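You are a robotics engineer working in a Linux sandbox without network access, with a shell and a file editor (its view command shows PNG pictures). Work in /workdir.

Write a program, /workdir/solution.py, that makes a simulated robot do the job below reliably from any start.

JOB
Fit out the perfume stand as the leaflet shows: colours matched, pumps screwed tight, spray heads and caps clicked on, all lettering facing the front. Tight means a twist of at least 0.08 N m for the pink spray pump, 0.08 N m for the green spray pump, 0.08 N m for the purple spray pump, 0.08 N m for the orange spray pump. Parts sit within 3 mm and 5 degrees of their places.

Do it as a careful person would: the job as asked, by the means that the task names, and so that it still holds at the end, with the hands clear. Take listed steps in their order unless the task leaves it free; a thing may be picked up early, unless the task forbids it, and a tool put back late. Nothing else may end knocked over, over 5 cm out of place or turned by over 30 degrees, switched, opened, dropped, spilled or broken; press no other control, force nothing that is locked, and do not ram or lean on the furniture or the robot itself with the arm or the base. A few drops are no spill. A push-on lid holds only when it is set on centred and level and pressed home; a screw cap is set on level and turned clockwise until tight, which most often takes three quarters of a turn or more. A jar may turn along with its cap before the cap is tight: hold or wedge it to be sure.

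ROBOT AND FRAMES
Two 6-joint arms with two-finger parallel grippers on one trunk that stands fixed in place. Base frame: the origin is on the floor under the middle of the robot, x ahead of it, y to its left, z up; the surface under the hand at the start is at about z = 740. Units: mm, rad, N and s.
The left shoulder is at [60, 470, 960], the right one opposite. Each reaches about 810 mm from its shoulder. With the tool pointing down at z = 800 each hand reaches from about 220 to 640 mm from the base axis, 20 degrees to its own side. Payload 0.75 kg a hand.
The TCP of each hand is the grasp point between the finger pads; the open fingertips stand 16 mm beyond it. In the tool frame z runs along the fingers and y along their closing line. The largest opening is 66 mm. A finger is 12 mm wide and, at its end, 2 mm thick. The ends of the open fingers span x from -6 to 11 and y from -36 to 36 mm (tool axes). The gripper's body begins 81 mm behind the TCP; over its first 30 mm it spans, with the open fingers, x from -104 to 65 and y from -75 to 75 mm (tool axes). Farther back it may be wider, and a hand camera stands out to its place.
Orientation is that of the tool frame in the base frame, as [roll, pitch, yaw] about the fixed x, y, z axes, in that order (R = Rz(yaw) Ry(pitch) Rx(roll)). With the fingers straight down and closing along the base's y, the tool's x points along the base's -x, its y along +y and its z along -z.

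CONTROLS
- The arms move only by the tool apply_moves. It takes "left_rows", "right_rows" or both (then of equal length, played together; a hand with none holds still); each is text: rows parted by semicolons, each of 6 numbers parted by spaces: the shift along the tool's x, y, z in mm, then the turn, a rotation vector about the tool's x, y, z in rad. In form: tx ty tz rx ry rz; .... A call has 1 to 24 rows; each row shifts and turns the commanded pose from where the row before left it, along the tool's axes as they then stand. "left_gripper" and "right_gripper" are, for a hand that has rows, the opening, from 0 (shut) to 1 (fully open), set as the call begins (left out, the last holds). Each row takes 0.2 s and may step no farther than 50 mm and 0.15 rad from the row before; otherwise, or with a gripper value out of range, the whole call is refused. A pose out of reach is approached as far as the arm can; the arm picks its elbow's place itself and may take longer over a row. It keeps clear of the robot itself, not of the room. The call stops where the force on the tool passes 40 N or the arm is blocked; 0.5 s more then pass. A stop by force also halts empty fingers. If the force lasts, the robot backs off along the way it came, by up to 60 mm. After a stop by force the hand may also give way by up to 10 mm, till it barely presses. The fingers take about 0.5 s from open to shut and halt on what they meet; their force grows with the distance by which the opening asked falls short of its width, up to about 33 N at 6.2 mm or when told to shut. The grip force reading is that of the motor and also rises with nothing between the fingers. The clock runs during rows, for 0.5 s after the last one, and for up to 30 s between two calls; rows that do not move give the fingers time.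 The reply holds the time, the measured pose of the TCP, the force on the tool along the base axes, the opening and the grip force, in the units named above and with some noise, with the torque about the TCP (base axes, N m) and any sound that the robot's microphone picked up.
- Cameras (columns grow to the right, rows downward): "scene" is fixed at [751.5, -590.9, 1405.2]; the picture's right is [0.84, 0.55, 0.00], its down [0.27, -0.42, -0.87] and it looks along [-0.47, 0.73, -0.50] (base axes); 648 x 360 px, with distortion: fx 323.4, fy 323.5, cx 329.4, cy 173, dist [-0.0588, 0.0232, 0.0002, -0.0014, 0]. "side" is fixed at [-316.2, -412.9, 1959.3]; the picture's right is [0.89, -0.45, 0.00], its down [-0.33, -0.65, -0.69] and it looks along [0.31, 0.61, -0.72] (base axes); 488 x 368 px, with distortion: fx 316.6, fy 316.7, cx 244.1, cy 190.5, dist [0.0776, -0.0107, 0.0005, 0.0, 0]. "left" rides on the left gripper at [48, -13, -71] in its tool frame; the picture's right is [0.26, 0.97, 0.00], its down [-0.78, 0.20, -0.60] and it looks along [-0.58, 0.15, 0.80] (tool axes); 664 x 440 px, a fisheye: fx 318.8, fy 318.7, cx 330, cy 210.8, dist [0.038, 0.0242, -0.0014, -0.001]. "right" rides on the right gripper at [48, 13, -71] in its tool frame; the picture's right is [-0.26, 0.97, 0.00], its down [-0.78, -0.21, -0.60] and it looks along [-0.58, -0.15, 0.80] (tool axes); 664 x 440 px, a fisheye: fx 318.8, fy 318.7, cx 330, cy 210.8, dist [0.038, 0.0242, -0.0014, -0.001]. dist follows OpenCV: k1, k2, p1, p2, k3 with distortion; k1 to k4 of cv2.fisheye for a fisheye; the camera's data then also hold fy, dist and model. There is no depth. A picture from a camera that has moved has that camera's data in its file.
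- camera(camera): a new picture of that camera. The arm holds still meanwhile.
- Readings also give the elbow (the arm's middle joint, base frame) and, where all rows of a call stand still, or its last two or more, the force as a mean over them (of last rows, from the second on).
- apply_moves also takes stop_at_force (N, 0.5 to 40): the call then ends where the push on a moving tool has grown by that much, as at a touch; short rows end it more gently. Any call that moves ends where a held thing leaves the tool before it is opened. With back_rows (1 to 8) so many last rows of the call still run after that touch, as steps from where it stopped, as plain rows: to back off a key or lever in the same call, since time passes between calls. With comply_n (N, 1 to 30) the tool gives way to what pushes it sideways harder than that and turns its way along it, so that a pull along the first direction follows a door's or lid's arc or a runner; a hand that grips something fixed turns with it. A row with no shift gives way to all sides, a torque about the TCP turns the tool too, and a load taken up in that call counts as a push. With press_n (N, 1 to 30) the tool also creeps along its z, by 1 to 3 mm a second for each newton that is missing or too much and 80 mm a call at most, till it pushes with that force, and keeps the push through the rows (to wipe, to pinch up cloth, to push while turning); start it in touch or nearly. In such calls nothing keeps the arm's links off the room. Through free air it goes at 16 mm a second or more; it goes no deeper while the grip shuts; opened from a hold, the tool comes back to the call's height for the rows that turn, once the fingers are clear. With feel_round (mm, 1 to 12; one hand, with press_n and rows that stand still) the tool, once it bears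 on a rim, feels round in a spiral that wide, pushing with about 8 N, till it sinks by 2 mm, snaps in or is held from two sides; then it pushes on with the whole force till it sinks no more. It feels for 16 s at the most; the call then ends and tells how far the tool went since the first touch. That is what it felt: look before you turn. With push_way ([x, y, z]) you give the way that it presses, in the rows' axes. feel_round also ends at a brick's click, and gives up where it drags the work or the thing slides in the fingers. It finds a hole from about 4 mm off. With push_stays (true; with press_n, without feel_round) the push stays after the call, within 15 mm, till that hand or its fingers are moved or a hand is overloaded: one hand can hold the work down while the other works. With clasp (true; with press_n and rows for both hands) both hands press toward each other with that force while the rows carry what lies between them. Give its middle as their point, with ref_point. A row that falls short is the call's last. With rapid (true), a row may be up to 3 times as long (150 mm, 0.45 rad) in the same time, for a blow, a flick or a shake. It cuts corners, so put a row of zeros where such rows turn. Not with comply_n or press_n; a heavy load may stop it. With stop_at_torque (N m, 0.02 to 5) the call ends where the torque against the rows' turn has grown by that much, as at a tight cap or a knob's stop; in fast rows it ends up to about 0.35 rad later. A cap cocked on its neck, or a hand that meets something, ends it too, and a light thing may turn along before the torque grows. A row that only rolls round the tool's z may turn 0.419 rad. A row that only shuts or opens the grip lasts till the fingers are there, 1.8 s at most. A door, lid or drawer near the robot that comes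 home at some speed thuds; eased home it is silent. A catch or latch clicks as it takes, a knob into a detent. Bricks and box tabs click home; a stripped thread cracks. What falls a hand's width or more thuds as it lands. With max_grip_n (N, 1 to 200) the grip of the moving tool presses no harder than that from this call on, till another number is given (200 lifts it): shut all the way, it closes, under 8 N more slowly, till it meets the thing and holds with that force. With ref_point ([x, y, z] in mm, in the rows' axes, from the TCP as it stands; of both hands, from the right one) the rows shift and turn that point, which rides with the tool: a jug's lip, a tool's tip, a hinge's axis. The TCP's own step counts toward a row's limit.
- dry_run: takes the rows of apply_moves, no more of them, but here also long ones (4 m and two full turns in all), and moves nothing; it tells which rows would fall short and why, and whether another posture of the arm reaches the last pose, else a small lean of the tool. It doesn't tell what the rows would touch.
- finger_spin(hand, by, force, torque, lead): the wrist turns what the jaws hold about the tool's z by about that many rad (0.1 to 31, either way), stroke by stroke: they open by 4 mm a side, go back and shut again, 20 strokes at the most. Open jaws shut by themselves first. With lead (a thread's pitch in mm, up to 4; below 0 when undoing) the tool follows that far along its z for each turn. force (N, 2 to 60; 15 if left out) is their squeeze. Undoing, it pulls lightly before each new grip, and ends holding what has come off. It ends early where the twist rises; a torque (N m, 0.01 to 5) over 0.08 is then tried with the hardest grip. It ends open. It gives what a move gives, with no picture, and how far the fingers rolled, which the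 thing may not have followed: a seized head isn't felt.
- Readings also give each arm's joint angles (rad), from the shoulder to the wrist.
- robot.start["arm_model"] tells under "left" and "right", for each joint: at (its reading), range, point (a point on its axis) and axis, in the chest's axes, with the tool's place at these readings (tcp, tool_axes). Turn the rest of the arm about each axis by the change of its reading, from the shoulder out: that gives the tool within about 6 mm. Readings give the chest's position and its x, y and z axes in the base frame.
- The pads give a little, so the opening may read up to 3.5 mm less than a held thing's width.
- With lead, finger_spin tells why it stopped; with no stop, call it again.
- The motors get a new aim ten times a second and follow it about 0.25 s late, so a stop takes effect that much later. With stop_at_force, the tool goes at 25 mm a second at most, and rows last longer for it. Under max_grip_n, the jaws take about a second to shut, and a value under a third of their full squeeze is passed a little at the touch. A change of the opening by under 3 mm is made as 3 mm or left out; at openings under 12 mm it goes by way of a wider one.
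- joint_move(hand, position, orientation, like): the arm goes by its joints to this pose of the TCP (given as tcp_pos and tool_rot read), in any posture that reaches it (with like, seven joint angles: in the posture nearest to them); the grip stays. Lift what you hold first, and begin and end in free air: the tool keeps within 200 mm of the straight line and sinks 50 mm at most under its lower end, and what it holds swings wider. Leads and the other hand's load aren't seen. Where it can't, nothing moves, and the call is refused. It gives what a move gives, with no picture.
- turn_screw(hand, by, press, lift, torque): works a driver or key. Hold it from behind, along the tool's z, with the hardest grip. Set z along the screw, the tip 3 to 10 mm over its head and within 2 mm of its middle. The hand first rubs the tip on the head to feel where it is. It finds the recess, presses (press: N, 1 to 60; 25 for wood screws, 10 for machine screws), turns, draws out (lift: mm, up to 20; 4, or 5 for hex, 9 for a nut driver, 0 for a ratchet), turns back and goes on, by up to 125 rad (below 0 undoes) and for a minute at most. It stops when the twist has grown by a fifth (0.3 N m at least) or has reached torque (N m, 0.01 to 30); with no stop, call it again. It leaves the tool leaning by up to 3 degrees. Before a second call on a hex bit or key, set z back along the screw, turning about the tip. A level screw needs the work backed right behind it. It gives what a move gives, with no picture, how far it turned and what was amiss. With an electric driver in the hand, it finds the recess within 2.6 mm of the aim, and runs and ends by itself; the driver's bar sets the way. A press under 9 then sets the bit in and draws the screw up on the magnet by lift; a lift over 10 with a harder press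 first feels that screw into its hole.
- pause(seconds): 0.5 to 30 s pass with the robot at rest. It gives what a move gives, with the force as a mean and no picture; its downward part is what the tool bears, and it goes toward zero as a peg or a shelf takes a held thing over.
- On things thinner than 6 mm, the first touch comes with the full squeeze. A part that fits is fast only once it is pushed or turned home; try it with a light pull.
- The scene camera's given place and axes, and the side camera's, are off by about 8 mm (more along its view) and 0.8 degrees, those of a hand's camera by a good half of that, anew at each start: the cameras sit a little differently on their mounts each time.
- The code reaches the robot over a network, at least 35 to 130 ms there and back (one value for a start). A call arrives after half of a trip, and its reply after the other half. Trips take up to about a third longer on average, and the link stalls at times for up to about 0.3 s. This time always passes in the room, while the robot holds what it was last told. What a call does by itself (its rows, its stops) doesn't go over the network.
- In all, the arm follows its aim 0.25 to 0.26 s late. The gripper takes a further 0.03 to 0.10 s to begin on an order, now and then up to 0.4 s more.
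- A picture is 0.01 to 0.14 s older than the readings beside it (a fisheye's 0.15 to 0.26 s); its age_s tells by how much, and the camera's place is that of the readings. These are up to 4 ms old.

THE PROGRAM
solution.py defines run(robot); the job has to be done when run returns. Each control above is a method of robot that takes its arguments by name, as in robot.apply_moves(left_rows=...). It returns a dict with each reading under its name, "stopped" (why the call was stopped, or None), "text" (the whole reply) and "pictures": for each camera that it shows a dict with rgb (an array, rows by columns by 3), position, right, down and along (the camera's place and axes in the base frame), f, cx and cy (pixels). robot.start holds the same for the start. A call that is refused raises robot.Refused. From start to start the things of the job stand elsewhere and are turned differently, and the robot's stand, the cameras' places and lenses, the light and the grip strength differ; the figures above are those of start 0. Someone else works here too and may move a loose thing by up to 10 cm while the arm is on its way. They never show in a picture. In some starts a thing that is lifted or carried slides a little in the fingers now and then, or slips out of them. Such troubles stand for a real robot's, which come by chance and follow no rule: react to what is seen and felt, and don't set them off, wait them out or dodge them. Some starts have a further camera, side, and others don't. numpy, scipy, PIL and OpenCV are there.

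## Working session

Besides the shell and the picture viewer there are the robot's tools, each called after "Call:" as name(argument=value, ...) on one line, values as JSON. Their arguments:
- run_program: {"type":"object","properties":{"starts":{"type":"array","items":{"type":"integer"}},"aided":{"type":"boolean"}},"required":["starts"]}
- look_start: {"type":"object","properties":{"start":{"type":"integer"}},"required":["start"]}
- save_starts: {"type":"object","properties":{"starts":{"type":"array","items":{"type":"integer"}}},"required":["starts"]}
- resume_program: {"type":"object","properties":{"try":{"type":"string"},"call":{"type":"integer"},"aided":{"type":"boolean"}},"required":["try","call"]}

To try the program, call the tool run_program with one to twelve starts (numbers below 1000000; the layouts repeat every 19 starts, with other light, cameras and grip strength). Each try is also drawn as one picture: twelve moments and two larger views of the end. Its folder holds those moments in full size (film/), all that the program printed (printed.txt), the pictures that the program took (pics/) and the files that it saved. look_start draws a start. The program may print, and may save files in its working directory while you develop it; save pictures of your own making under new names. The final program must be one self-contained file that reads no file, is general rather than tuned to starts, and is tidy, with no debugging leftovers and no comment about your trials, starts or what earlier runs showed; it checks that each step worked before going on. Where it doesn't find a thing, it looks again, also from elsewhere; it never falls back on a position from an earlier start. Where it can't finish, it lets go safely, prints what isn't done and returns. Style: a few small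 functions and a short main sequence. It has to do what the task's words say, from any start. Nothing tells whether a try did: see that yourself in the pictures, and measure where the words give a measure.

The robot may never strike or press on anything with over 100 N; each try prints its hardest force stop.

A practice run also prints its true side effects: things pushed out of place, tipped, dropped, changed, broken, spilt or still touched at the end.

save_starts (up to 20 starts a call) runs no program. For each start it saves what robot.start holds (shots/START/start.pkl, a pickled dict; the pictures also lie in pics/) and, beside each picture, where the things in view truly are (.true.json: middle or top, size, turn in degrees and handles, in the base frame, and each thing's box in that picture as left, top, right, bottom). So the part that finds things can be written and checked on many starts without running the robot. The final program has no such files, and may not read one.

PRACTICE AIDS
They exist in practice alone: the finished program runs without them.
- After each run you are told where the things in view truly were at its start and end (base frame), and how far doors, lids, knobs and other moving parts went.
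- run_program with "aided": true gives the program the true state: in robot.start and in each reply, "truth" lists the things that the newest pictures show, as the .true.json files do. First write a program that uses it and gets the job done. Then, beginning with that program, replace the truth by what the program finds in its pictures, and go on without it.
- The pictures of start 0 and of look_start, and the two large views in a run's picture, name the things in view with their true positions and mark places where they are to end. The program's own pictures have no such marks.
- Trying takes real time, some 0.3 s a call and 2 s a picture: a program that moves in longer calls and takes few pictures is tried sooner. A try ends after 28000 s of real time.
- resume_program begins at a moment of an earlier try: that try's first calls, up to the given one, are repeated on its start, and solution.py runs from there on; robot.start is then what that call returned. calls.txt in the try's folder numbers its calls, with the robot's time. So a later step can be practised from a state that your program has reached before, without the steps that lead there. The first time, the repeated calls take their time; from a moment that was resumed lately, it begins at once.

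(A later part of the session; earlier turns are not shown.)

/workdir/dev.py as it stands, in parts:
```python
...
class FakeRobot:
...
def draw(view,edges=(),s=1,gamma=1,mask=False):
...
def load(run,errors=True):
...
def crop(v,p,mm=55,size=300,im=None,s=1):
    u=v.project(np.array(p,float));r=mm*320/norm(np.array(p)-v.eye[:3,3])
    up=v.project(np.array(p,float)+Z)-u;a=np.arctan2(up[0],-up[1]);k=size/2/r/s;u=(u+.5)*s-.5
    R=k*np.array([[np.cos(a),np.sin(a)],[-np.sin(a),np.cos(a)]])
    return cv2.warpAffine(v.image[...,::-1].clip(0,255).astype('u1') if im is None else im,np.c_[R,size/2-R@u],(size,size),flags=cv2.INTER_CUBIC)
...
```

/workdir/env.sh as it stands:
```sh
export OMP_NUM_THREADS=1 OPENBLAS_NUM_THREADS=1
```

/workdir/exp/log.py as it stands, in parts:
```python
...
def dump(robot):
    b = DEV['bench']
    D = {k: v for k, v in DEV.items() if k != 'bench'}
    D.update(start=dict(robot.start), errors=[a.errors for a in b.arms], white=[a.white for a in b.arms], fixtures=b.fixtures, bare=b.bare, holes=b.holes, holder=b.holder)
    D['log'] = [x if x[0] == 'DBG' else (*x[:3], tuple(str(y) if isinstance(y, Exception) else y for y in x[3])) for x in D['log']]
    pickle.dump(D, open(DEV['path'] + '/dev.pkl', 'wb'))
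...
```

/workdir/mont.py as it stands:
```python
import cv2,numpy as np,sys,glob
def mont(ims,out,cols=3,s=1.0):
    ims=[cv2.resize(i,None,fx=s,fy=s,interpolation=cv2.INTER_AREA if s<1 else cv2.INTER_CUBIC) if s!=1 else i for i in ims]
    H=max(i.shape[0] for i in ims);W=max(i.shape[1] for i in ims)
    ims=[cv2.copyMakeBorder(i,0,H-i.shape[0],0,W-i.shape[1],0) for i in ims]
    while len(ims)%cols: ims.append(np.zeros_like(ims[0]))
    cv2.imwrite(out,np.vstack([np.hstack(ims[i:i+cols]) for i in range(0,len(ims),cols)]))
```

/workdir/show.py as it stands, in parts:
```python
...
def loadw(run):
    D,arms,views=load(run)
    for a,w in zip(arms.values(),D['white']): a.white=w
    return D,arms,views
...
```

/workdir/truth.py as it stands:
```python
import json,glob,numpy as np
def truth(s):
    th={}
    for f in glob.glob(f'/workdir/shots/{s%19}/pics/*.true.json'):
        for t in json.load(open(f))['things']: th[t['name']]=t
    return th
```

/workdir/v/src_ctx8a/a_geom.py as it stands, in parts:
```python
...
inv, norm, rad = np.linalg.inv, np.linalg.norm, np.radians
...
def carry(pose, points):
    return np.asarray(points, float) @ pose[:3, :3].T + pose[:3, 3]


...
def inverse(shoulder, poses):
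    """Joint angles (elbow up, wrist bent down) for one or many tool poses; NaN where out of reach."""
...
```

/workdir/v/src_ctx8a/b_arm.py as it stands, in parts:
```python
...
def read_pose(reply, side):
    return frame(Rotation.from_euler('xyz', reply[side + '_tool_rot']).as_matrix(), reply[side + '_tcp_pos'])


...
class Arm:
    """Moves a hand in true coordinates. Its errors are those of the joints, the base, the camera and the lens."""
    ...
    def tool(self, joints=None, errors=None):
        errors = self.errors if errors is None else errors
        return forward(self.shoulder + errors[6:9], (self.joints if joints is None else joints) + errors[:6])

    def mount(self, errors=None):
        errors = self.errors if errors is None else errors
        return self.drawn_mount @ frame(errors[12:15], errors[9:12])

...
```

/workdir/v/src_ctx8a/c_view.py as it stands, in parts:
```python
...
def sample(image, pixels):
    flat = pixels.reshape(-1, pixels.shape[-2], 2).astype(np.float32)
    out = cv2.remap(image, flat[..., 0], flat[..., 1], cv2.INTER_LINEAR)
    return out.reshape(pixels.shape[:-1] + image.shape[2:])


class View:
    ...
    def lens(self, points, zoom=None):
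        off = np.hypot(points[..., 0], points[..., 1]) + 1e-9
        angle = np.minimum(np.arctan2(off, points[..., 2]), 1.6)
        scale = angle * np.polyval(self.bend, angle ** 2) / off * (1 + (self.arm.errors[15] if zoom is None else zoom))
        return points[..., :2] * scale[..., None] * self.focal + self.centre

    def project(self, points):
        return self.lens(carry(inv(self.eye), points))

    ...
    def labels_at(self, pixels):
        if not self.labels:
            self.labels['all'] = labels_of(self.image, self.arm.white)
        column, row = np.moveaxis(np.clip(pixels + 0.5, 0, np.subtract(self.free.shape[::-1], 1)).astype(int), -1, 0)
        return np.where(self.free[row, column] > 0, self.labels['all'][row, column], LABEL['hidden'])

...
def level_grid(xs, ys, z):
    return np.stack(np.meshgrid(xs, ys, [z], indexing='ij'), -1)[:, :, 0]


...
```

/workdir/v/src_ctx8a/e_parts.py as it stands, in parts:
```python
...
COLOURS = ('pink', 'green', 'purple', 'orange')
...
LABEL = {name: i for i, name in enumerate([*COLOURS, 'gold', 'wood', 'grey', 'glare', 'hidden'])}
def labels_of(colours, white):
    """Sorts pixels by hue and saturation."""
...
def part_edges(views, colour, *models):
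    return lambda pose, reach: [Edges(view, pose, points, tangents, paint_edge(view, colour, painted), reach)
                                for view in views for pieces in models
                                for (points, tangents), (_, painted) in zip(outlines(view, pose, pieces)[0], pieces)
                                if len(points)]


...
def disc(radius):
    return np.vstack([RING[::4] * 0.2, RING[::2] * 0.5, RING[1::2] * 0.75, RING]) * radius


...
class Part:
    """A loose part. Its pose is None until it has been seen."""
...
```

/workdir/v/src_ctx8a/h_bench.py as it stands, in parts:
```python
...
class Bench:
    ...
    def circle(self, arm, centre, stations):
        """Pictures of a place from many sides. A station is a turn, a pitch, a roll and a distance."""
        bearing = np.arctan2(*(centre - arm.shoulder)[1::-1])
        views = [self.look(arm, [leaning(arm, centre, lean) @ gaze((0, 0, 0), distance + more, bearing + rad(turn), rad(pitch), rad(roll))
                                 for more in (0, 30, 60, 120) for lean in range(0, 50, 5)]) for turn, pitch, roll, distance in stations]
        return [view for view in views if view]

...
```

```bash
cd /workdir && . ./env.sh && cat > t47.py <<'E'
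from dev import *
rows=[]
for f in sorted(glob.glob('runs/%s_start*/dev.pkl'%sys.argv[1])):
    D=pickle.load(open(f,'rb'));r=f.split('start')[1].split('/')[0]
    arms={h:Arm(FakeRobot(D['start']),h) for h in ('left','right')}
    M={c:(k,rep) for c,k,rep in D['moves']}
    for x in D['log']:
        if x[0]!='DBG' and x[3][0]=='glide':
            k,rep=M[x[0]];side='left' if 'left_rows' in k else 'right';a=arms[side]
            q=inverse(a.shoulder,read_pose(rep,side));q0=inverse(a.shoulder,read_pose(M[x[0]-1][1],side))
            rows.append((int(r),x[0],side,q,q-q0,x[3][1],x[3][2]))
q3=np.array([r[3][2] for r in rows]);miss=np.array([r[6] for r in rows])
for lo,hi in ((0,.6),(.6,.7),(.7,.8),(.8,.9),(.9,1),(1,1.15),(1.15,1.3),(1.3,1.6),(1.6,2),(2,3)):
    m=(q3>lo)&(q3<=hi)
    if m.any(): print(lo,hi,m.sum(),'lat',np.percentile(norm(miss[m,:2],axis=1),[50,80,95]),'z',np.percentile(abs(miss[m,2]),[50,80,95]))
for r in rows:
    if (norm(r[6][:2])>2.2 or r[6][2]<-2.5) and r[1]<(1060 if r[0]==57 else 480 if r[0]==59 else 9999): print(r[0],r[1],r[2],r[3][1:5],'dq',(r[4]*1000).round(),'move',r[5],'miss',r[6])
E
timeout 100 python t47.py 020
```

```text
0 0.6 22 lat [1.11 2.26 2.53] z [2.28 4.32 5.73]
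0.6 0.7 6 lat [1.4  1.55 2.32] z [1.06 2.8  3.01]
0.7 0.8 37 lat [0.87 1.23 2.5 ] z [1.83 2.7  4.13]
0.8 0.9 103 lat [0.92 1.55 2.47] z [0.98 2.61 4.29]
0.9 1 102 lat [0.84 1.18 2.29] z [1.03 2.2  4.71]
1 1.15 83 lat [0.85 1.56 2.56] z [0.82 2.03 3.45]
1.15 1.3 53 lat [0.79 1.47 1.86] z [0.72 1.53 2.29]
1.3 1.6 220 lat [1.02 3.32 5.89] z [ 1.03  4.94 10.91]
1.6 2 112 lat [0.76 1.44 2.53] z [0.6  1.35 4.49]
2 3 44 lat [0.68 0.99 1.62] z [0.52 0.91 1.33]
57 189 right [ 0.89  0.7  -0.    1.42] dq [ -0.   0.  19.   1. -19.  -0.] move [ 2.71 -3.42 -4.38] miss [-0.27  2.57  2.8 ]
57 306 right [ 0.52  1.82 -1.12  0.54] dq [ -0.  16.  17. -76. -29.  83.] move [ -3.29  -6.78 -13.28] miss [0.75 2.42 0.67]
57 344 right [0.85 0.86 0.08 1.1 ] dq [ 2.  2. 18. -2. -9.  2.] move [-3.17  1.12  0.13] miss [-0.7  -1.9  -4.55]
57 356 right [0.85 0.79 0.07 1.15] dq [ -2.   6.   5.   3. -18.  -2.] move [ 2.59 -2.19 -7.25] miss [1.5  2.28 2.78]
57 357 right [0.86 0.84 0.07 1.13] dq [ -0.   1.  44.   1. -28.  -1.] move [-3.3  -0.67 -3.91] miss [-0.82 -1.58 -3.86]
57 358 right [0.86 0.83 0.07 1.13] dq [ 0.  2. -6.  1.  1.  0.] move [ 1.32  2.32 -3.02] miss [-0.31 -0.44 -2.55]
57 360 right [0.86 0.86 0.07 1.07] dq [  1.   1.  35.   0. -52.  -1.] move [ -2.41  -2.54 -15.48] miss [1.34 2.99 4.59]
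57 375 right [0.85 0.96 0.08 0.98] dq [ -0.   6.  44.   1. -53.  -3.] move [ -3.27  -0.37 -17.54] miss [ 0.41 -1.22 -2.82]
57 421 right [ 0.52  1.81 -1.11  0.54] dq [  0.  18.   4. -50. -13.  55.] move [ -2.05  -4.61 -12.36] miss [1.58 1.61 1.92]
57 447 right [ 0.94  0.86 -0.02  0.63] dq [  0.  22.  17.  -1. -36.   1.] move [ -0.07  -0.64 -14.63] miss [-0.02 -0.04 -3.18]
57 450 right [ 0.99  0.87 -0.02  0.57] dq [  0.  15.  10.   0. -40.  -0.] move [  0.36  -3.02 -17.56] miss [0.65 2.13 3.36]
57 460 right [0.92 0.79 0.01 0.72] dq [ -2.   1.  15.   8. -21.  -6.] move [ 2.23 -4.65 -4.37] miss [0.07 2.45 5.02]
57 499 right [0.94 0.81 0.01 0.66] dq [  1.   1.   5.  -3. -21.   4.] move [-1.24 -2.11 -7.6 ] miss [1.17 2.28 5.22]
57 625 right [0.62 1.75 0.45 0.55] dq [  0.  -1.   8.  18. -22. -22.] move [-4.3  -4.15 -5.51] miss [1.68 1.59 2.  ]
57 635 right [ 0.89  0.84 -0.07  1.08] dq [ -4.  -0.  21.   1. -30.  -3.] move [ -0.5   -2.63 -10.  ] miss [2.18 0.75 2.86]
57 959 right [0.87 0.84 0.03 1.11] dq [  1.   0.  48.  -0. -38.  -1.] move [-2.6  -2.72 -5.3 ] miss [-0.59 -1.56 -3.4 ]
57 964 right [0.88 0.92 0.03 0.98] dq [  2.   5.  13.  -1. -29.   2.] move [ -0.22  -0.14 -12.02] miss [0.2  2.27 6.26]
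57 1036 left [1.07 0.89 0.5  0.76] dq [ -1.  20.   1.  16. -29. -20.] move [  1.65   0.5  -20.43] miss [-1.07  0.32 -3.61]
59 134 left [ 0.86  1.35 -1.39  0.88] dq [ -4.  15.  16. -34.  -5.  41.] move [-2.75  0.04 -9.91] miss [-2.17 -1.69 -0.11]
59 137 left [ 0.91  1.31 -1.4   0.9 ] dq [  3.  16. -16. -24.  17.  21.] move [  1.62   1.82 -15.54] miss [ 1.28 -3.44 15.25]
59 163 left [ 0.89  0.99 -0.08  1.31] dq [ -6.  14.  -7.   3. -18.  -6.] move [ -3.8   -1.78 -11.23] miss [ 2.44 -3.2   2.32]
59 164 left [ 0.89  1.03 -0.08  1.28] dq [  8.   1.  32.  -0. -30.  10.] move [-1.86  5.37 -7.93] miss [1.91 2.09 0.62]
59 204 left [ 0.84  1.06 -0.01  1.25] dq [  1.  -0.  36.  -0. -29.   1.] move [-1.77  1.41 -6.71] miss [-2.05  2.09 -3.24]
59 217 left [ 0.82  1.04 -0.    1.26] dq [  4.   4.   6.  -3. -28.   6.] move [ -0.65   5.48 -10.06] miss [ 2.8  -2.36  3.47]
59 218 left [ 0.82  1.1  -0.    1.21] dq [  1.   1.  54.   0. -48.   2.] move [-3.17  2.69 -9.34] miss [-1.62  1.45 -4.53]
59 219 left [ 0.83  1.08 -0.    1.22] dq [ -0.   6. -13.   0.   8.  -0.] move [ 1.41 -3.91 -0.59] miss [-0.37  0.21 -3.23]
59 247 right [0.82 0.9  0.02 1.18] dq [ -1.   1.  39.   1. -36.  -2.] move [-0.18 -0.82 -9.3 ] miss [-1.34 -1.49 -4.33]
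59 249 right [0.83 0.94 0.03 1.12] dq [  3.   5.  20.   1. -34.  -0.] move [ -2.19   1.9  -12.62] miss [0.05 2.29 4.4 ]
59 260 right [0.83 0.85 0.03 1.23] dq [  1.   0.  30.  -2. -27.   1.] move [-2.89  2.04 -6.78] miss [-0.49 -1.79 -3.17]
59 276 right [0.84 0.96 0.03 1.11] dq [  1.   0.  59.  -2. -58.   2.] move [ -1.18  -1.65 -17.28] miss [-2.52 -1.92 -4.72]
59 343 left [ 1.07  0.55 -0.02  1.4 ] dq [ -3.  31. -24.   0.  -9.  -8.] move [-1.07 -4.04 -9.57] miss [ 0.64 -2.22 -1.44]
59 344 left [ 1.07  0.56 -0.02  1.4 ] dq [ 1. -3.  9.  0. -5.  1.] move [0.93 4.08 3.42] miss [ 1.2  -2.21  5.76]
59 355 left [ 1.05  0.59 -0.02  1.39] dq [ -1.   3.  38.   0. -21.  -5.] move [-4.13 -0.66 -0.49] miss [-0.96  2.34 -4.21]
59 416 right [1.02 0.75 0.08 0.45] dq [  1.   0.  30.   1. -30.  -3.] move [-3.33  1.11 -7.84] miss [-0.27 -1.08 -3.06]
59 444 left [ 0.84  0.99 -0.03  1.33] dq [ -5.  22. -21.  -0.  -1.  -5.] move [ 1.14 -5.47 -3.45] miss [ 0.87 -2.4   0.96]
59 445 left [ 0.84  1.01 -0.03  1.3 ] dq [  1.   0.  21.  -1. -30.   1.] move [-1.25  5.58 -7.95] miss [ 2.18 -2.89  2.76]
59 459 right [ 0.67  1.52 -0.9   0.59] dq [ -1.  15.  13. -49. -34.  54.] move [ -2.22  -6.43 -13.96] miss [1.   2.41 0.45]
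59 470 right [0.87 0.9  0.14 0.63] dq [ -0.   3.  20.   8. -28. -10.] move [-1.26 -3.92 -6.19] miss [0.01 2.63 2.75]
59 473 right [0.88 0.99 0.17 0.51] dq [  2.  12.  37.   6. -58.  -6.] move [ -3.84   0.38 -18.86] miss [ 0.04 -0.02 -3.77]
59 476 right [0.93 0.99 0.2  0.46] dq [ -2.  10.  10.  27. -36. -28.] move [ -0.21  -4.37 -15.82] miss [0.97 2.01 4.45]
66 239 left [ 1.04  0.71 -0.46  1.11] dq [  3.   5.  29.  -9. -22.  22.] move [ 0.79  4.88 -5.52] miss [-1.23  0.55 -3.07]
66 344 left [ 0.8   1.05 -0.    1.26] dq [  1.   3.  29.   0. -22.  -4.] move [-5.33  0.43 -5.3 ] miss [-0.69  2.48 -1.5 ]
66 387 right [ 0.49  1.85 -1.11  0.56] dq [ -3.  14.   1. -33. -15.  30.] move [ 0.34 -3.14 -8.17] miss [2.18 1.41 2.73]
66 432 left [ 1.08  0.58 -0.    1.39] dq [ -3.   8.  40.   1. -30.  -1.] move [-1.86 -0.52 -7.3 ] miss [-1.66  1.71 -6.94]
66 451 left [ 1.1   0.5  -0.01  1.45] dq [ 7. 18.  8. -1.  4.  6.] move [0.11 3.18 2.79] miss [-0.32  2.88 -5.23]
66 475 right [0.84 0.83 0.02 1.24] dq [  0.   3.  17.  -0. -26.   1.] move [-3.51  0.14 -8.46] miss [2.05 1.97 2.61]
66 515 right [ 1.06  0.58 -0.02  1.43] dq [  2.   4.  21.  -0. -24.   2.] move [-1.5   0.76 -5.71] miss [ 0.32  0.05 -2.68]
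66 553 right [0.91 0.83 0.01 0.72] dq [ -1.  -1.  50.   7. -44.  -5.] move [  1.17  -3.66 -10.28] miss [-1.33 -0.34 -2.82]
66 581 left [ 0.98  0.7  -0.01  1.44] dq [  5.  23. -37.  -1.   8.   4.] move [ 4.4  -0.66 -2.63] miss [ 2.53 -1.62  4.03]
66 582 left [ 0.99  0.75 -0.01  1.41] dq [ -1.   6.  41.   1. -30.  -0.] move [-4.64  0.27 -5.46] miss [-0.55  0.86 -3.65]
66 628 right [ 0.85  1.22 -0.02  1.08] dq [  1.   8.  10.  -2. -27.   0.] move [ -2.19  -4.06 -10.52] miss [1.12 1.98 1.36]
66 711 right [0.84 1.01 0.23 0.8 ] dq [ -2.   4.  29.  12. -48. -17.] move [ -2.81  -3.83 -14.17] miss [1.95 1.37 1.87]
66 853 right [ 0.53  1.91 -0.85  0.69] dq [  1.  30. -29.  -4.  -0.   9.] move [ 4.55  4.44 -5.99] miss [4.39 3.85 2.8 ]
66 906 right [0.84 0.99 0.02 1.04] dq [  1.   5.   9.   2. -27.   0.] move [ -0.22  -0.2  -11.85] miss [1.05 2.7  7.2 ]
66 916 right [0.8  0.97 0.01 1.1 ] dq [ -1.  -0.  44.   2. -34.  -9.] move [ 1.61 -4.16 -6.47] miss [-2.61 -1.   -4.99]
67 79 left [ 0.65  1.38 -0.    1.16] dq [  2.   3.  39.  -4. -42.   8.] move [ -2.52   7.08 -12.27] miss [-2.04  1.38 -1.43]
67 135 left [ 0.67  1.39 -0.01  1.09] dq [  1.  -6.  15.  -0. -29.   2.] move [ -3.16   4.5  -19.09] miss [ 2.04 -1.8  14.85]
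67 199 left [ 0.62  1.55 -0.03  1.  ] dq [ -0.  18.  11.  -2. -39.  -5.] move [ -5.23   0.92 -14.55] miss [ 1.87 -1.19  0.17]
67 241 left [ 0.74  1.22 -0.01  1.2 ] dq [ -1.   6.   6.  -1. -20.  -1.] move [-0.48  0.93 -7.15] miss [ 0.31 -2.6   2.41]
67 451 right [0.43 1.91 1.91 0.51] dq [ -5.  23.   6.  69.  20. -81.] move [ -2.05  -4.64 -13.87] miss [1.51 1.91 1.84]
67 538 right [0.65 1.34 0.03 1.16] dq [  1.  18.   2.  -4. -28.   1.] move [ -1.58  -1.9  -13.44] miss [1.92 1.72 0.49]
67 572 right [ 0.89  0.88 -0.23  0.91] dq [  4.   4.   9.  -9. -21.  16.] move [ -2.97  -2.48 -11.03] miss [1.12 3.64 6.23]
67 673 right [0.85 0.89 0.   1.17] dq [ -0.  12.  -8.  -0. -10.  -3.] move [ 2.23 -2.31 -7.74] miss [0.81 2.36 3.21]
67 1004 right [0.78 0.97 0.07 1.12] dq [  1.  13.  21.  -0. -27.  -1.] move [ -0.74   0.01 -10.47] miss [-0.26 -0.8  -3.12]
67 1062 right [0.73 1.11 0.04 1.21] dq [ -0.   1.  36.  -1. -40.  -1.] move [ -2.07  -0.24 -11.62] miss [-0.05 -1.29 -2.71]
```

```bash
cd /workdir && . ./env.sh && cat > t45.py <<'E'
from show import *
D,arms,views=loadw('020_start59')
ims=[]
for i in (105,106,107,108,109,110):
    v=views[i];d=D['views'][i];p=Part('pump','purple');P=v.arm.tool(v.joints)@d['hold']
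    e=part_edges([v],'purple',p.pieces)(P,2)
    ims.append(crop(v,carry(P,[0,0,-25]),60,420,draw(v,e,2,0.8),2))
    t=d['truth'];print(i,P[:3,3],[(t[n]['centre'],t[n]['yaw']) for n in ('purple spray pump','purple perfume bottle')])
cv2.imwrite('v/a.png',np.vstack([np.hstack(ims[:3]),np.hstack(ims[3:])]))
E
timeout 100 python t45.py
```

```text
105 [495.42  42.72 905.22] [([497.0, 44.0, 891.0], -20.0), ([489.0, 82.0, 785.0], 85.0)]
106 [488.11  81.06 893.91] [([490.0, 83.0, 882.0], -19.0), ([489.0, 82.0, 785.0], 85.0)]
107 [449.47  77.79 880.75] [([451.0, 80.0, 869.0], -18.0), ([452.0, 81.0, 852.0], 85.0)]
108 [495.29  44.2  905.95] [([497.0, 47.0, 895.0], -19.0), ([497.0, 47.0, 877.0], 84.0)]
109 [ 537.72 -141.33  873.88] [([541.0, -139.0, 864.0], -75.0), ([541.0, -139.0, 846.0], 28.0)]
110 [ 539.23 -143.56  879.67] [([542.0, -141.0, 869.0], -75.0), ([543.0, -141.0, 852.0], 28.0)]
```

View /workdir/v/a.png

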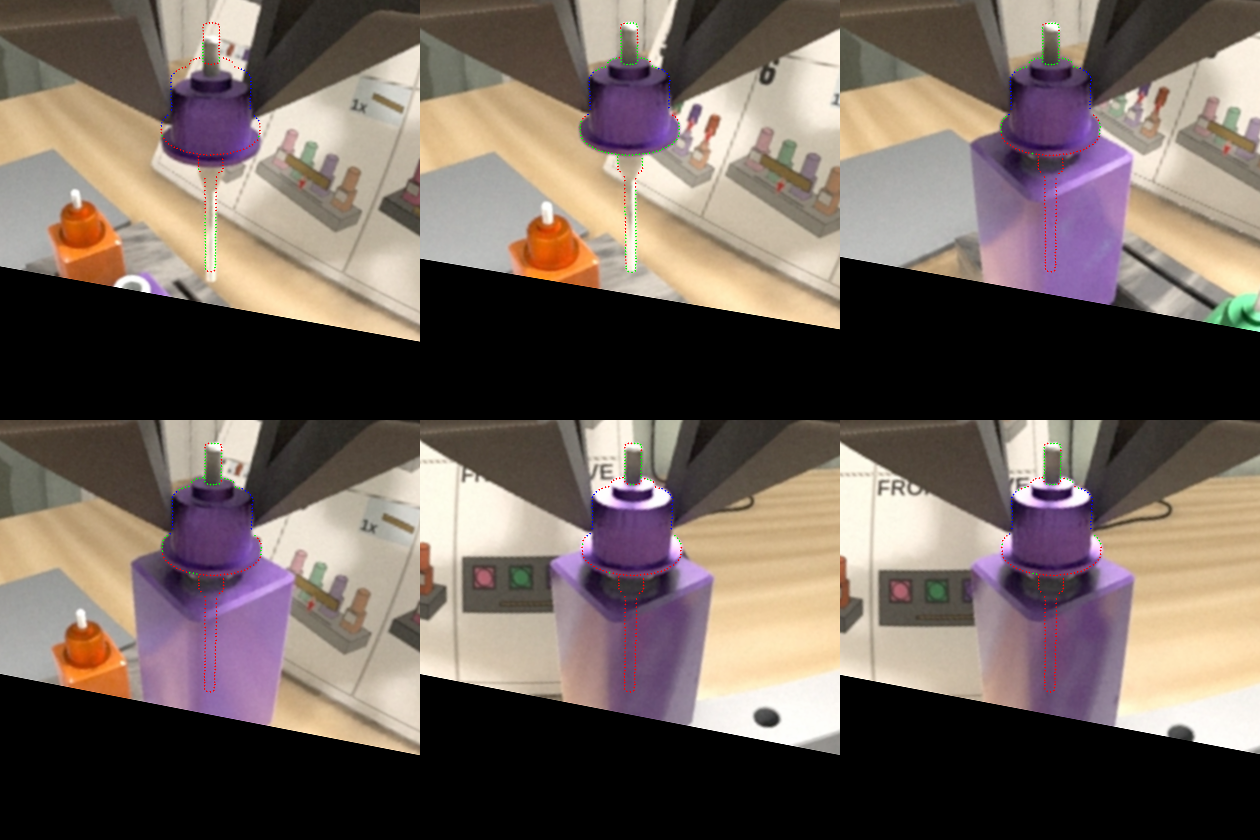

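```bash
cd /workdir && . ./env.sh
cat > t48.py <<'E'
from show import *
def hsv(c,white):
    return cv2.cvtColor((c/white).astype(np.float32)[None],cv2.COLOR_RGB2HSV)[0]
out={}
for f in sorted(glob.glob('runs/020_start*'))+sorted(glob.glob('runs/018_start*')):
    D,arms,views=loadw(f[5:])
    for v,d in zip(views,D['views']):
        if v.tag!='work': continue
        for name,(P,fitted) in d['poses'].items():
            col,kind=name.split()
            if P is None or kind not in('head','cap') or P[2,2]<.9 or d['held']==name: continue
            if kind=='head' and fitted and d['poses'][col+' cap'][1]: continue
            pts=carry(P,disc(2.5 if kind=='head' else 7)+{'head':14.2,'cap':39.4}[kind]*Z)
            if norm(pts[0]-v.eye[:3,3])>220: continue
            px=v.project(pts)
            if (v.labels_at(px)==LABEL['hidden']).any(): continue
            c=np.median(sample(v.image,px[None])[0],0)
            out.setdefault(col,[]).append((*hsv(c[None],v.arm.white)[0][:2],c.max(),labels_of(c[None,None],v.arm.white)[0,0],int(f.split('start')[1])))
        g=carry(d['stand'],level_grid(np.arange(-115,115,6),[-38,-20],0)).reshape(-1,3);px=v.project(g);ok=v.labels_at(px)!=LABEL['hidden']
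        c=sample(v.image,px[None])[0][ok]
        if len(c): out.setdefault('stand',[]).extend(np.c_[hsv(c,v.arm.white)[:,:2],c.max(1),labels_of(c[None],v.arm.white)[0],np.full(len(c),int(f.split('start')[1]))])
pickle.dump(out,open('v/tops.pkl','wb'))
for col in COLOURS:
    a=np.array(out[col]);bad=a[(a[:,3]!=LABEL[col])&(a[:,2]>150)]
    print(col,len(a),len(bad))
    for row in bad[np.argsort(bad[:,1])][::max(1,len(bad)//14)]: print('   ',row)
a=np.array(out['stand']);m=((a[:,0]>290)&(a[:,0]<355))&(a[:,1]<.24)
for lo,hi in((0,120),(120,160),(160,200),(200,256)):
    k=m&(a[:,2]>lo)&(a[:,2]<=hi);print(lo,hi,((a[:,2]>lo)&(a[:,2]<=hi)).sum(),k.sum(),np.percentile(a[k,1],[50,90,99]) if k.any() else '')
E
timeout 500 python t48.py
```

```text
pink 54 32
    [236.3    0.08 251.39   7.    67.  ]
    [235.51   0.09 244.08   7.    67.  ]
    [249.56   0.09 254.83   7.    67.  ]
    [266.11   0.12 245.03   7.    67.  ]
    [274.2    0.14 234.15   6.    67.  ]
    [222.77   0.16 243.89   7.    57.  ]
    [251.47   0.16 251.15   7.    66.  ]
    [280.81   0.17 231.46   6.    57.  ]
    [276.62   0.18 239.01   6.    57.  ]
    [268.43   0.19 240.15   7.    66.  ]
    [291.46   0.19 215.03   6.    57.  ]
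    [219.04   0.2  254.71   7.    66.  ]
    [219.06   0.2  254.59   7.    66.  ]
    [278.     0.21 254.17   7.    66.  ]
    [288.55   0.22 254.2    7.    66.  ]
    [ 46.89   0.23 254.38   5.    66.  ]
green 153 10
    [179.59   0.08 254.44   7.    66.  ]
    [219.68   0.08 255.     7.    67.  ]
    [220.63   0.09 253.32   7.    67.  ]
    [171.77   0.1  254.21   7.    66.  ]
    [227.87   0.11 254.76   7.    67.  ]
    [228.03   0.12 254.86   7.    67.  ]
    [163.65   0.12 254.22   7.    56.  ]
    [183.43   0.25 254.7    7.    57.  ]
    [188.55   0.26 254.54   7.    66.  ]
    [ 22.23   0.87 153.11   3.    67.  ]
purple 124 18
    [235.4    0.07 247.55   7.    67.  ]
    [241.88   0.09 254.     7.    67.  ]
    [246.28   0.09 227.32   6.    67.  ]
    [252.12   0.1  254.77   7.    67.  ]
    [228.42   0.12 255.     7.    67.  ]
    [228.39   0.12 255.     7.    67.  ]
    [240.22   0.12 177.48   6.    57.  ]
    [264.77   0.14 242.75   7.    67.  ]
    [254.13   0.15 168.92   6.    57.  ]
    [220.8    0.16 246.54   7.    57.  ]
    [236.62   0.16 248.27   7.    57.  ]
    [215.35   0.19 254.8    7.    57.  ]
    [219.23   0.2  254.47   7.    66.  ]
    [212.63   0.2  254.89   7.    57.  ]
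    [215.27   0.22 255.     7.    57.  ]
    [267.51   0.24 171.85   6.    66.  ]
    [ 22.22   0.99 175.19   3.    66.  ]
    [ 22.32   0.99 176.19   3.    66.  ]
orange 105 15
    [ 34.03   0.11 254.31   7.    66.  ]
    [ 64.6    0.11 237.46   6.    67.  ]
    [ 59.94   0.16 254.31   5.    66.  ]
    [ 34.68   0.18 254.2    5.    66.  ]
    [ 42.35   0.2  254.04   5.    66.  ]
    [ 14.74   0.2  254.2    7.    66.  ]
    [ 42.1    0.23 253.72   5.    57.  ]
    [ 32.49   0.28 237.08   5.    57.  ]
    [ 27.76   0.3  254.3    5.    66.  ]
    [ 25.81   0.35 254.31   5.    66.  ]
    [ 35.9    0.37 254.34   5.    66.  ]
    [339.73   0.47 176.89   0.    38.  ]
    [340.12   0.47 173.27   0.    38.  ]
    [ 25.96   0.6  208.46   5.    57.  ]
    [ 37.16   0.81 253.98   4.    59.  ]
0 120 12190 1014 [0.02 0.05 0.14]
120 160 15812 1096 [0.01 0.04 0.17]
160 200 12279 715 [0.01 0.09 0.23]
200 256 7695 599 [0.02 0.2  0.23]
```

```bash
cd /workdir && . ./env.sh && cat t44.py; cat ed.py; grep -A3 "TRANSFER pink cap left" runs/020_start66/trace.txt | cut -c1-150; awk '{c=substr($1,2)+0} c>=955 && c<=993' runs/020_start57/trace.txt | grep -E "lead|glide|push"| cut -c1-120; timeout 100 python show.py 020_start66:pink_cap:50:163,164,165,166
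```

```text
from show import *
# re-run locate on all pick views of a batch
for run in sorted(glob.glob('runs/%s_*'%sys.argv[1])):
    D,arms,views=loadw(run[5:]);last=None
    for x in D['log']:
        if x[0]=='DBG': continue
        if x[3][0]=='TRANSFER': last=x[2]
        if x[3][0]=='locate':
            name=x[3][1];col,kind=name.split();vs=views[last:x[2]];p=Part(kind,col);p.pose=D['views'][last]['poses'][name][0]
            pose,n=refine(vs,p,p.pose)
            print(run[-2:],name,last,len(vs),'old',x[3][2],x[3][3],x[3][4],'new',pose[:3,3]-p.pose[:3,3],np.degrees(turn_of(pose@inv(p.pose))),'%.2f'%resemblance(vs,p,pose),'z %.1f'%pose[2,3])
def sub(f,a,b,n=1):
    import glob
    f=glob.glob('/workdir/src/'+f+'*')[0]
    s=open(f).read(); assert s.count(a)>=1,(f,a); open(f,'w').write(s.replace(a,b) if n==0 else s.replace(a,b,n))
def redef(f,name,text):
    import glob,re
    f=glob.glob('/workdir/src/'+f+'*')[0]
    s=open(f).read(); m=re.search(r'^( *)def %s\('%name,s,re.M); assert m,(f,name)
    ind=m.group(1); e=re.search(r'\n\n+(?= {0,%d}\S)'%len(ind),s[m.start():])
    end=m.start()+e.start() if e else len(s.rstrip())
    open(f,'w').write(s[:m.start()]+text.strip('\n')+s[end:])
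c769 t1168 v165 TRANSFER pink cap left lean [0.53 0.14] True [494.45 144.24 810.96]
c774 t1180 v167 locate pink cap [0. 0. 0.] [-0.  0.  0.] -0.15
c774 t1180 v167 TROUBLE the pink cap is not where it was 
c789 t1210 v172 identify pink cap ([282.84  65.18 738.25] [-0. -0.  1.]) [ 0.5  -5.29]
--
c789 t1210 v172 TRANSFER pink cap left lean [0.05 0.14] True [494.45 144.24 810.96]
c794 t1222 v174 locate pink cap [0.27 0.31 1.39] [ 0.    0.   -2.43] 1.24
c796 t1224 v174 lead [ 1.39 -1.05 16.14]
c797 t1226 v174 glide [ -3.41   4.89 -11.23] [-1.25 -1.47  0.29]
c958 t1534 v271 lead [ 2.28  2.27 19.61]
c959 t1535 v271 glide [-2.6  -2.72 -5.3 ] [-0.59 -1.56 -3.4 ]
c960 t1536 v271 glide [-0.38  0.11 -8.61] [-0.13  0.91  2.  ]
c961 t1537 v271 glide [ 2.14 -2.02 -1.41] [-0.79 -0.54 -1.3 ]
c962 t1538 v271 glide [  0.07  -0.34 -10.7 ] [0.51 0.94 1.92]
c963 t1540 v271 glide [ -3.06  -0.26 -16.17] [0.94 0.66 1.54]
c964 t1541 v271 glide [ -0.22  -0.14 -12.02] [0.2  2.27 6.26]
c973 t1550 v274 lead [ 1.04  0.89 15.81]
c974 t1551 v274 glide [-0.73 -0.13 -7.78] [ 0.75  0.65 -1.19]
c975 t1552 v274 glide [-1.47 -1.4  -6.35] [-0.33 -0.03 -0.49]
c976 t1553 v274 glide [ 0.71 -0.55 -7.34] [-0.52  0.05  0.01]
c977 t1554 v274 glide [  0.77  -0.46 -11.96] [-0.27  0.4  -0.39]
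c978 t1555 v274 glide [ -2.28   1.18 -10.11] [0.56 0.92 5.14]
c987 t1564 v277 lead [-0.92  2.41 14.79]
c988 t1565 v277 glide [ 3.56 -3.11 -6.77] [ 0.57  0.36 -1.42]
c989 t1566 v277 glide [-3.41  0.12 -6.55] [ 0.62 -0.6   0.37]
c990 t1567 v277 glide [-0.73  0.5  -7.36] [ 0.45 -0.29  0.58]
c991 t1568 v277 glide [ -0.65   0.14 -12.55] [-0.02  0.77  0.18]
c992 t1570 v277 glide [ -0.55   0.1  -10.67] [-0.42  0.87  1.5 ]
c993 t1572 v277 push 9 -3.02 (9.20 11.50 14.50) 4
```

```bash
cd /workdir && . ./env.sh && cat > t45.py <<'E'
from show import *
D,arms,views=loadw('020_start57')
ims=[]
L=[(i,v.opening) for i,v in enumerate(views) if v.arm.side=='left']
print([(i,o) for i,o in L if i in (28,30,31,159,287,291,293)])
for i in (293,31,291):
    v=views[i];im=draw(v,(),2,0.6)
    M=inv(v.arm.mount())
    for side in (1,-1):
        for z,col in ((-42,(0,0,255)),(-50,(0,255,0)),(-58,(255,0,0)),(-66,(255,0,255))):
            for y in (27,33):
                u=v.lens(carry(M,[(x,side*(v.opening/2+y),z) for x in np.linspace(-26,28,28)]))
                for p in u: cv2.circle(im,tuple(((p+.5)*2).astype(int)),2 if y==27 else 1,col,-1)
    ims.append(im[::-1,::-1][:620])
cv2.imwrite('v/a.png',np.vstack(ims))
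E
timeout 100 python t45.py
```

```text
[(28, 65.9), (30, 31.3), (31, 31.3), (159, 12.0), (287, 25.0), (291, 65.9), (293, 2.1)]
```

View /workdir/v/a.png

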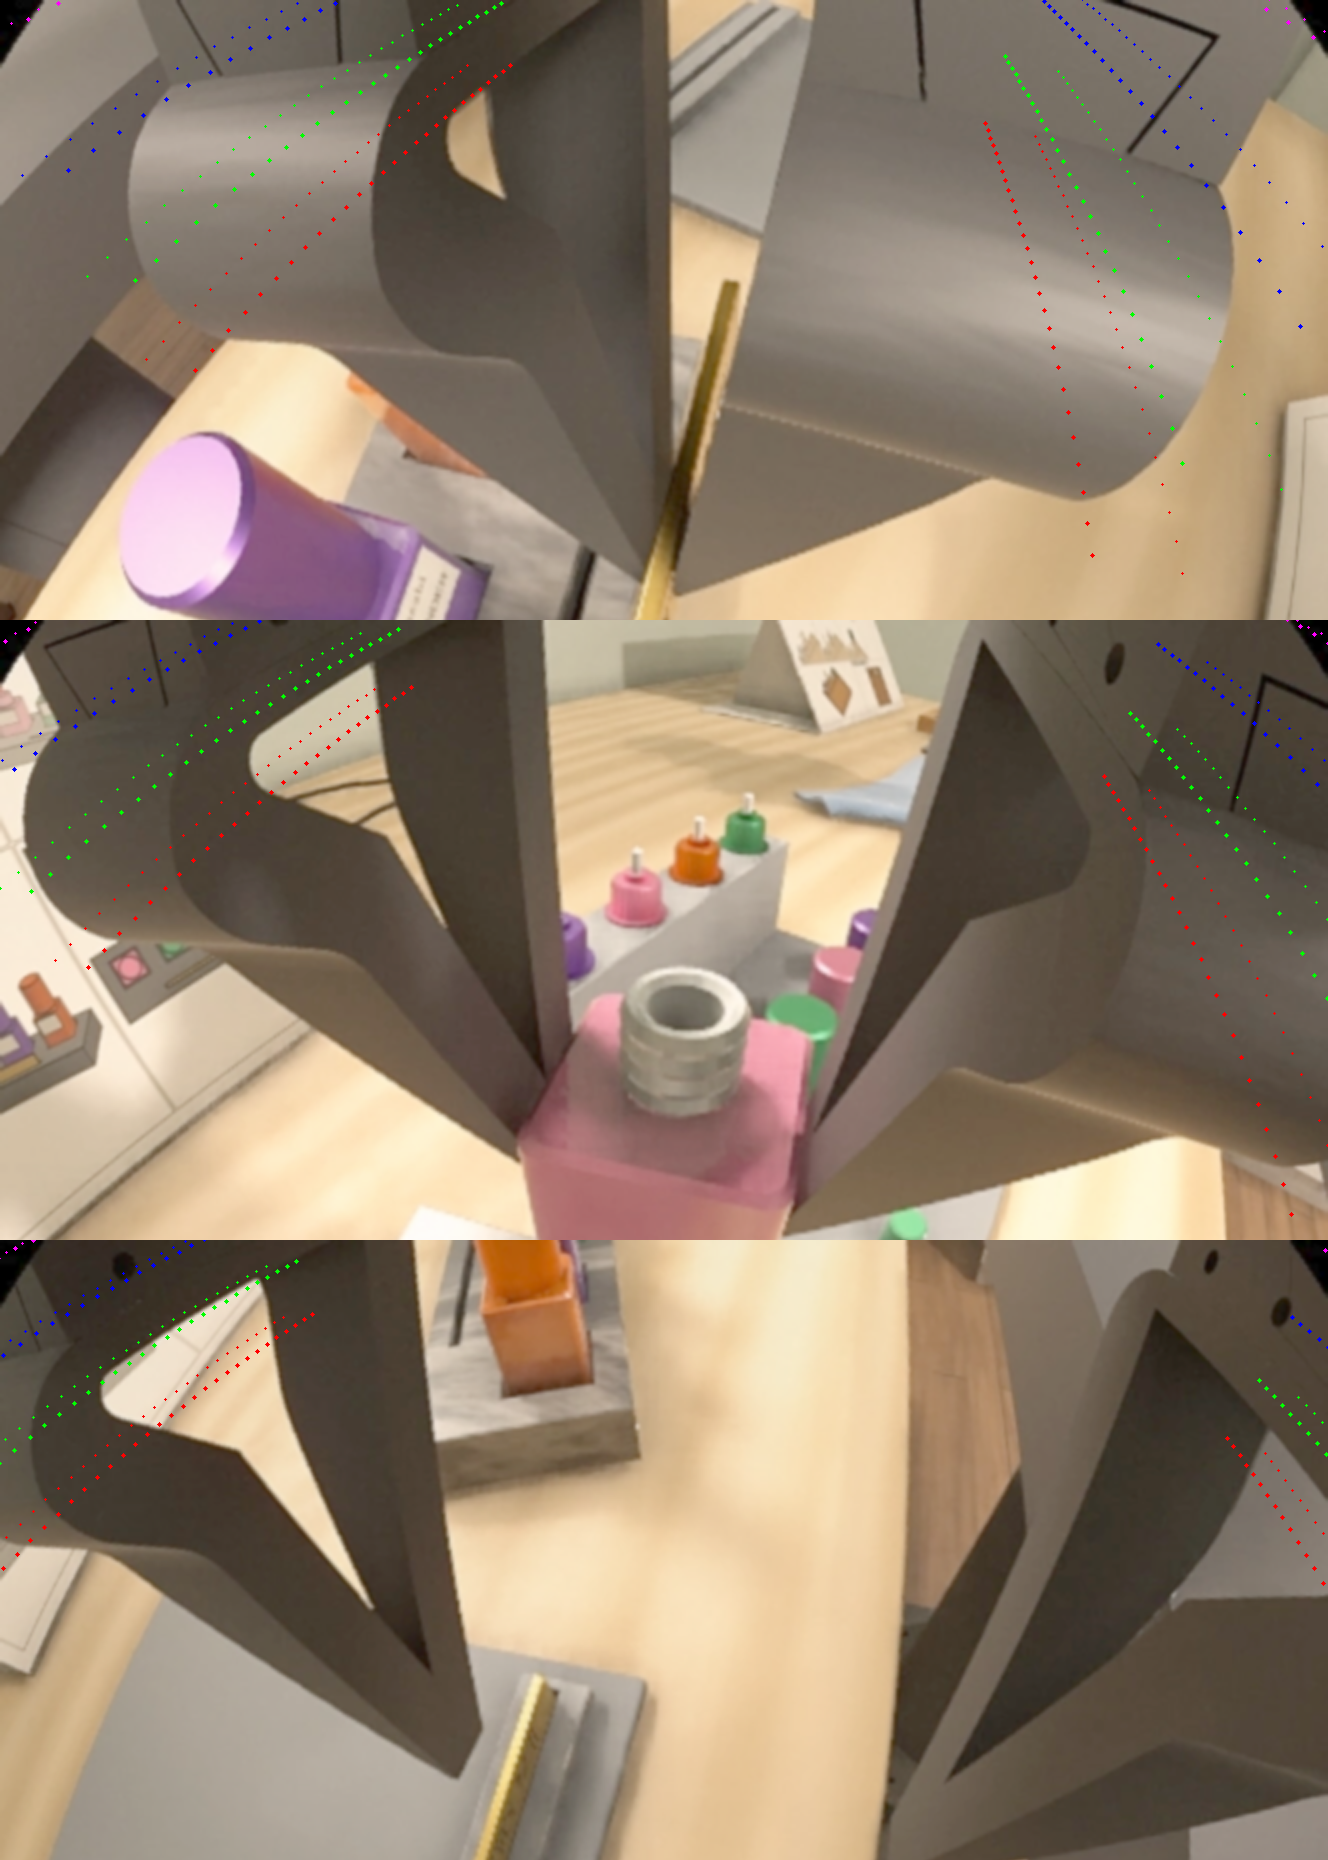

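```bash
cd /workdir && . ./env.sh && cat > t49.py <<'E'
from show import *
from scipy.optimize import least_squares as ls
D,arms,views=loadw('020_start57')
def tri(obs):
    def f(p):
        out=[]
        for i,side,(u,w) in obs:
            v=views[i];px=np.array([664-(u+.5)/2-.5,440-(w+.5)/2-.5])
            out+=list(v.lens(carry(inv(v.arm.mount()),[p[0],side*(v.opening/2+p[1]),p[2]]))-px)
        return np.array(out)
    r=ls(f,[20,20,-45]);return r.x,r.fun
print('inner',tri([(293,1,(520,360)),(293,-1,(725,410)),(31,1,(357,950-620)),(31,-1,(962,1068-620)),(291,1,(190,1550-1240))]))
print('edge',tri([(293,1,(320,345)),(293,-1,(980,478)),(31,1,(225,965-620)),(31,-1,(1170,1137-620)),(291,1,(90,1552-1240))]))
print('cyl end',tri([(293,1,(230,340)),(293,-1,(1090,497)),(31,1,(115,938-620)),(31,-1,(1300,1165-620))]))
print('cyl top',tri([(293,1,(170,86)),(293,-1,(1217,185))]))
E
timeout 100 python t49.py
```

```text
inner (array([ 19.32,   6.11, -38.19]), array([ 1.97, -1.16, -1.36,  4.66,  6.32, -2.24,  3.83,  0.61, -4.52, -1.54]))
edge (array([ 19.96,  23.13, -36.54]), array([-1.97, -3.4 , -0.24,  0.22,  9.91,  6.54,  1.77, -0.56, -7.12, -1.82]))
cyl end (array([ 24.42,  27.63, -42.02]), array([ 5.38,  3.4 , -1.7 , -1.79,  1.37,  0.98,  8.28,  0.77]))
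cyl top (array([ 19.82,  26.29, -58.79]), array([ 0.04,  0.23,  0.06, -0.16]))
```

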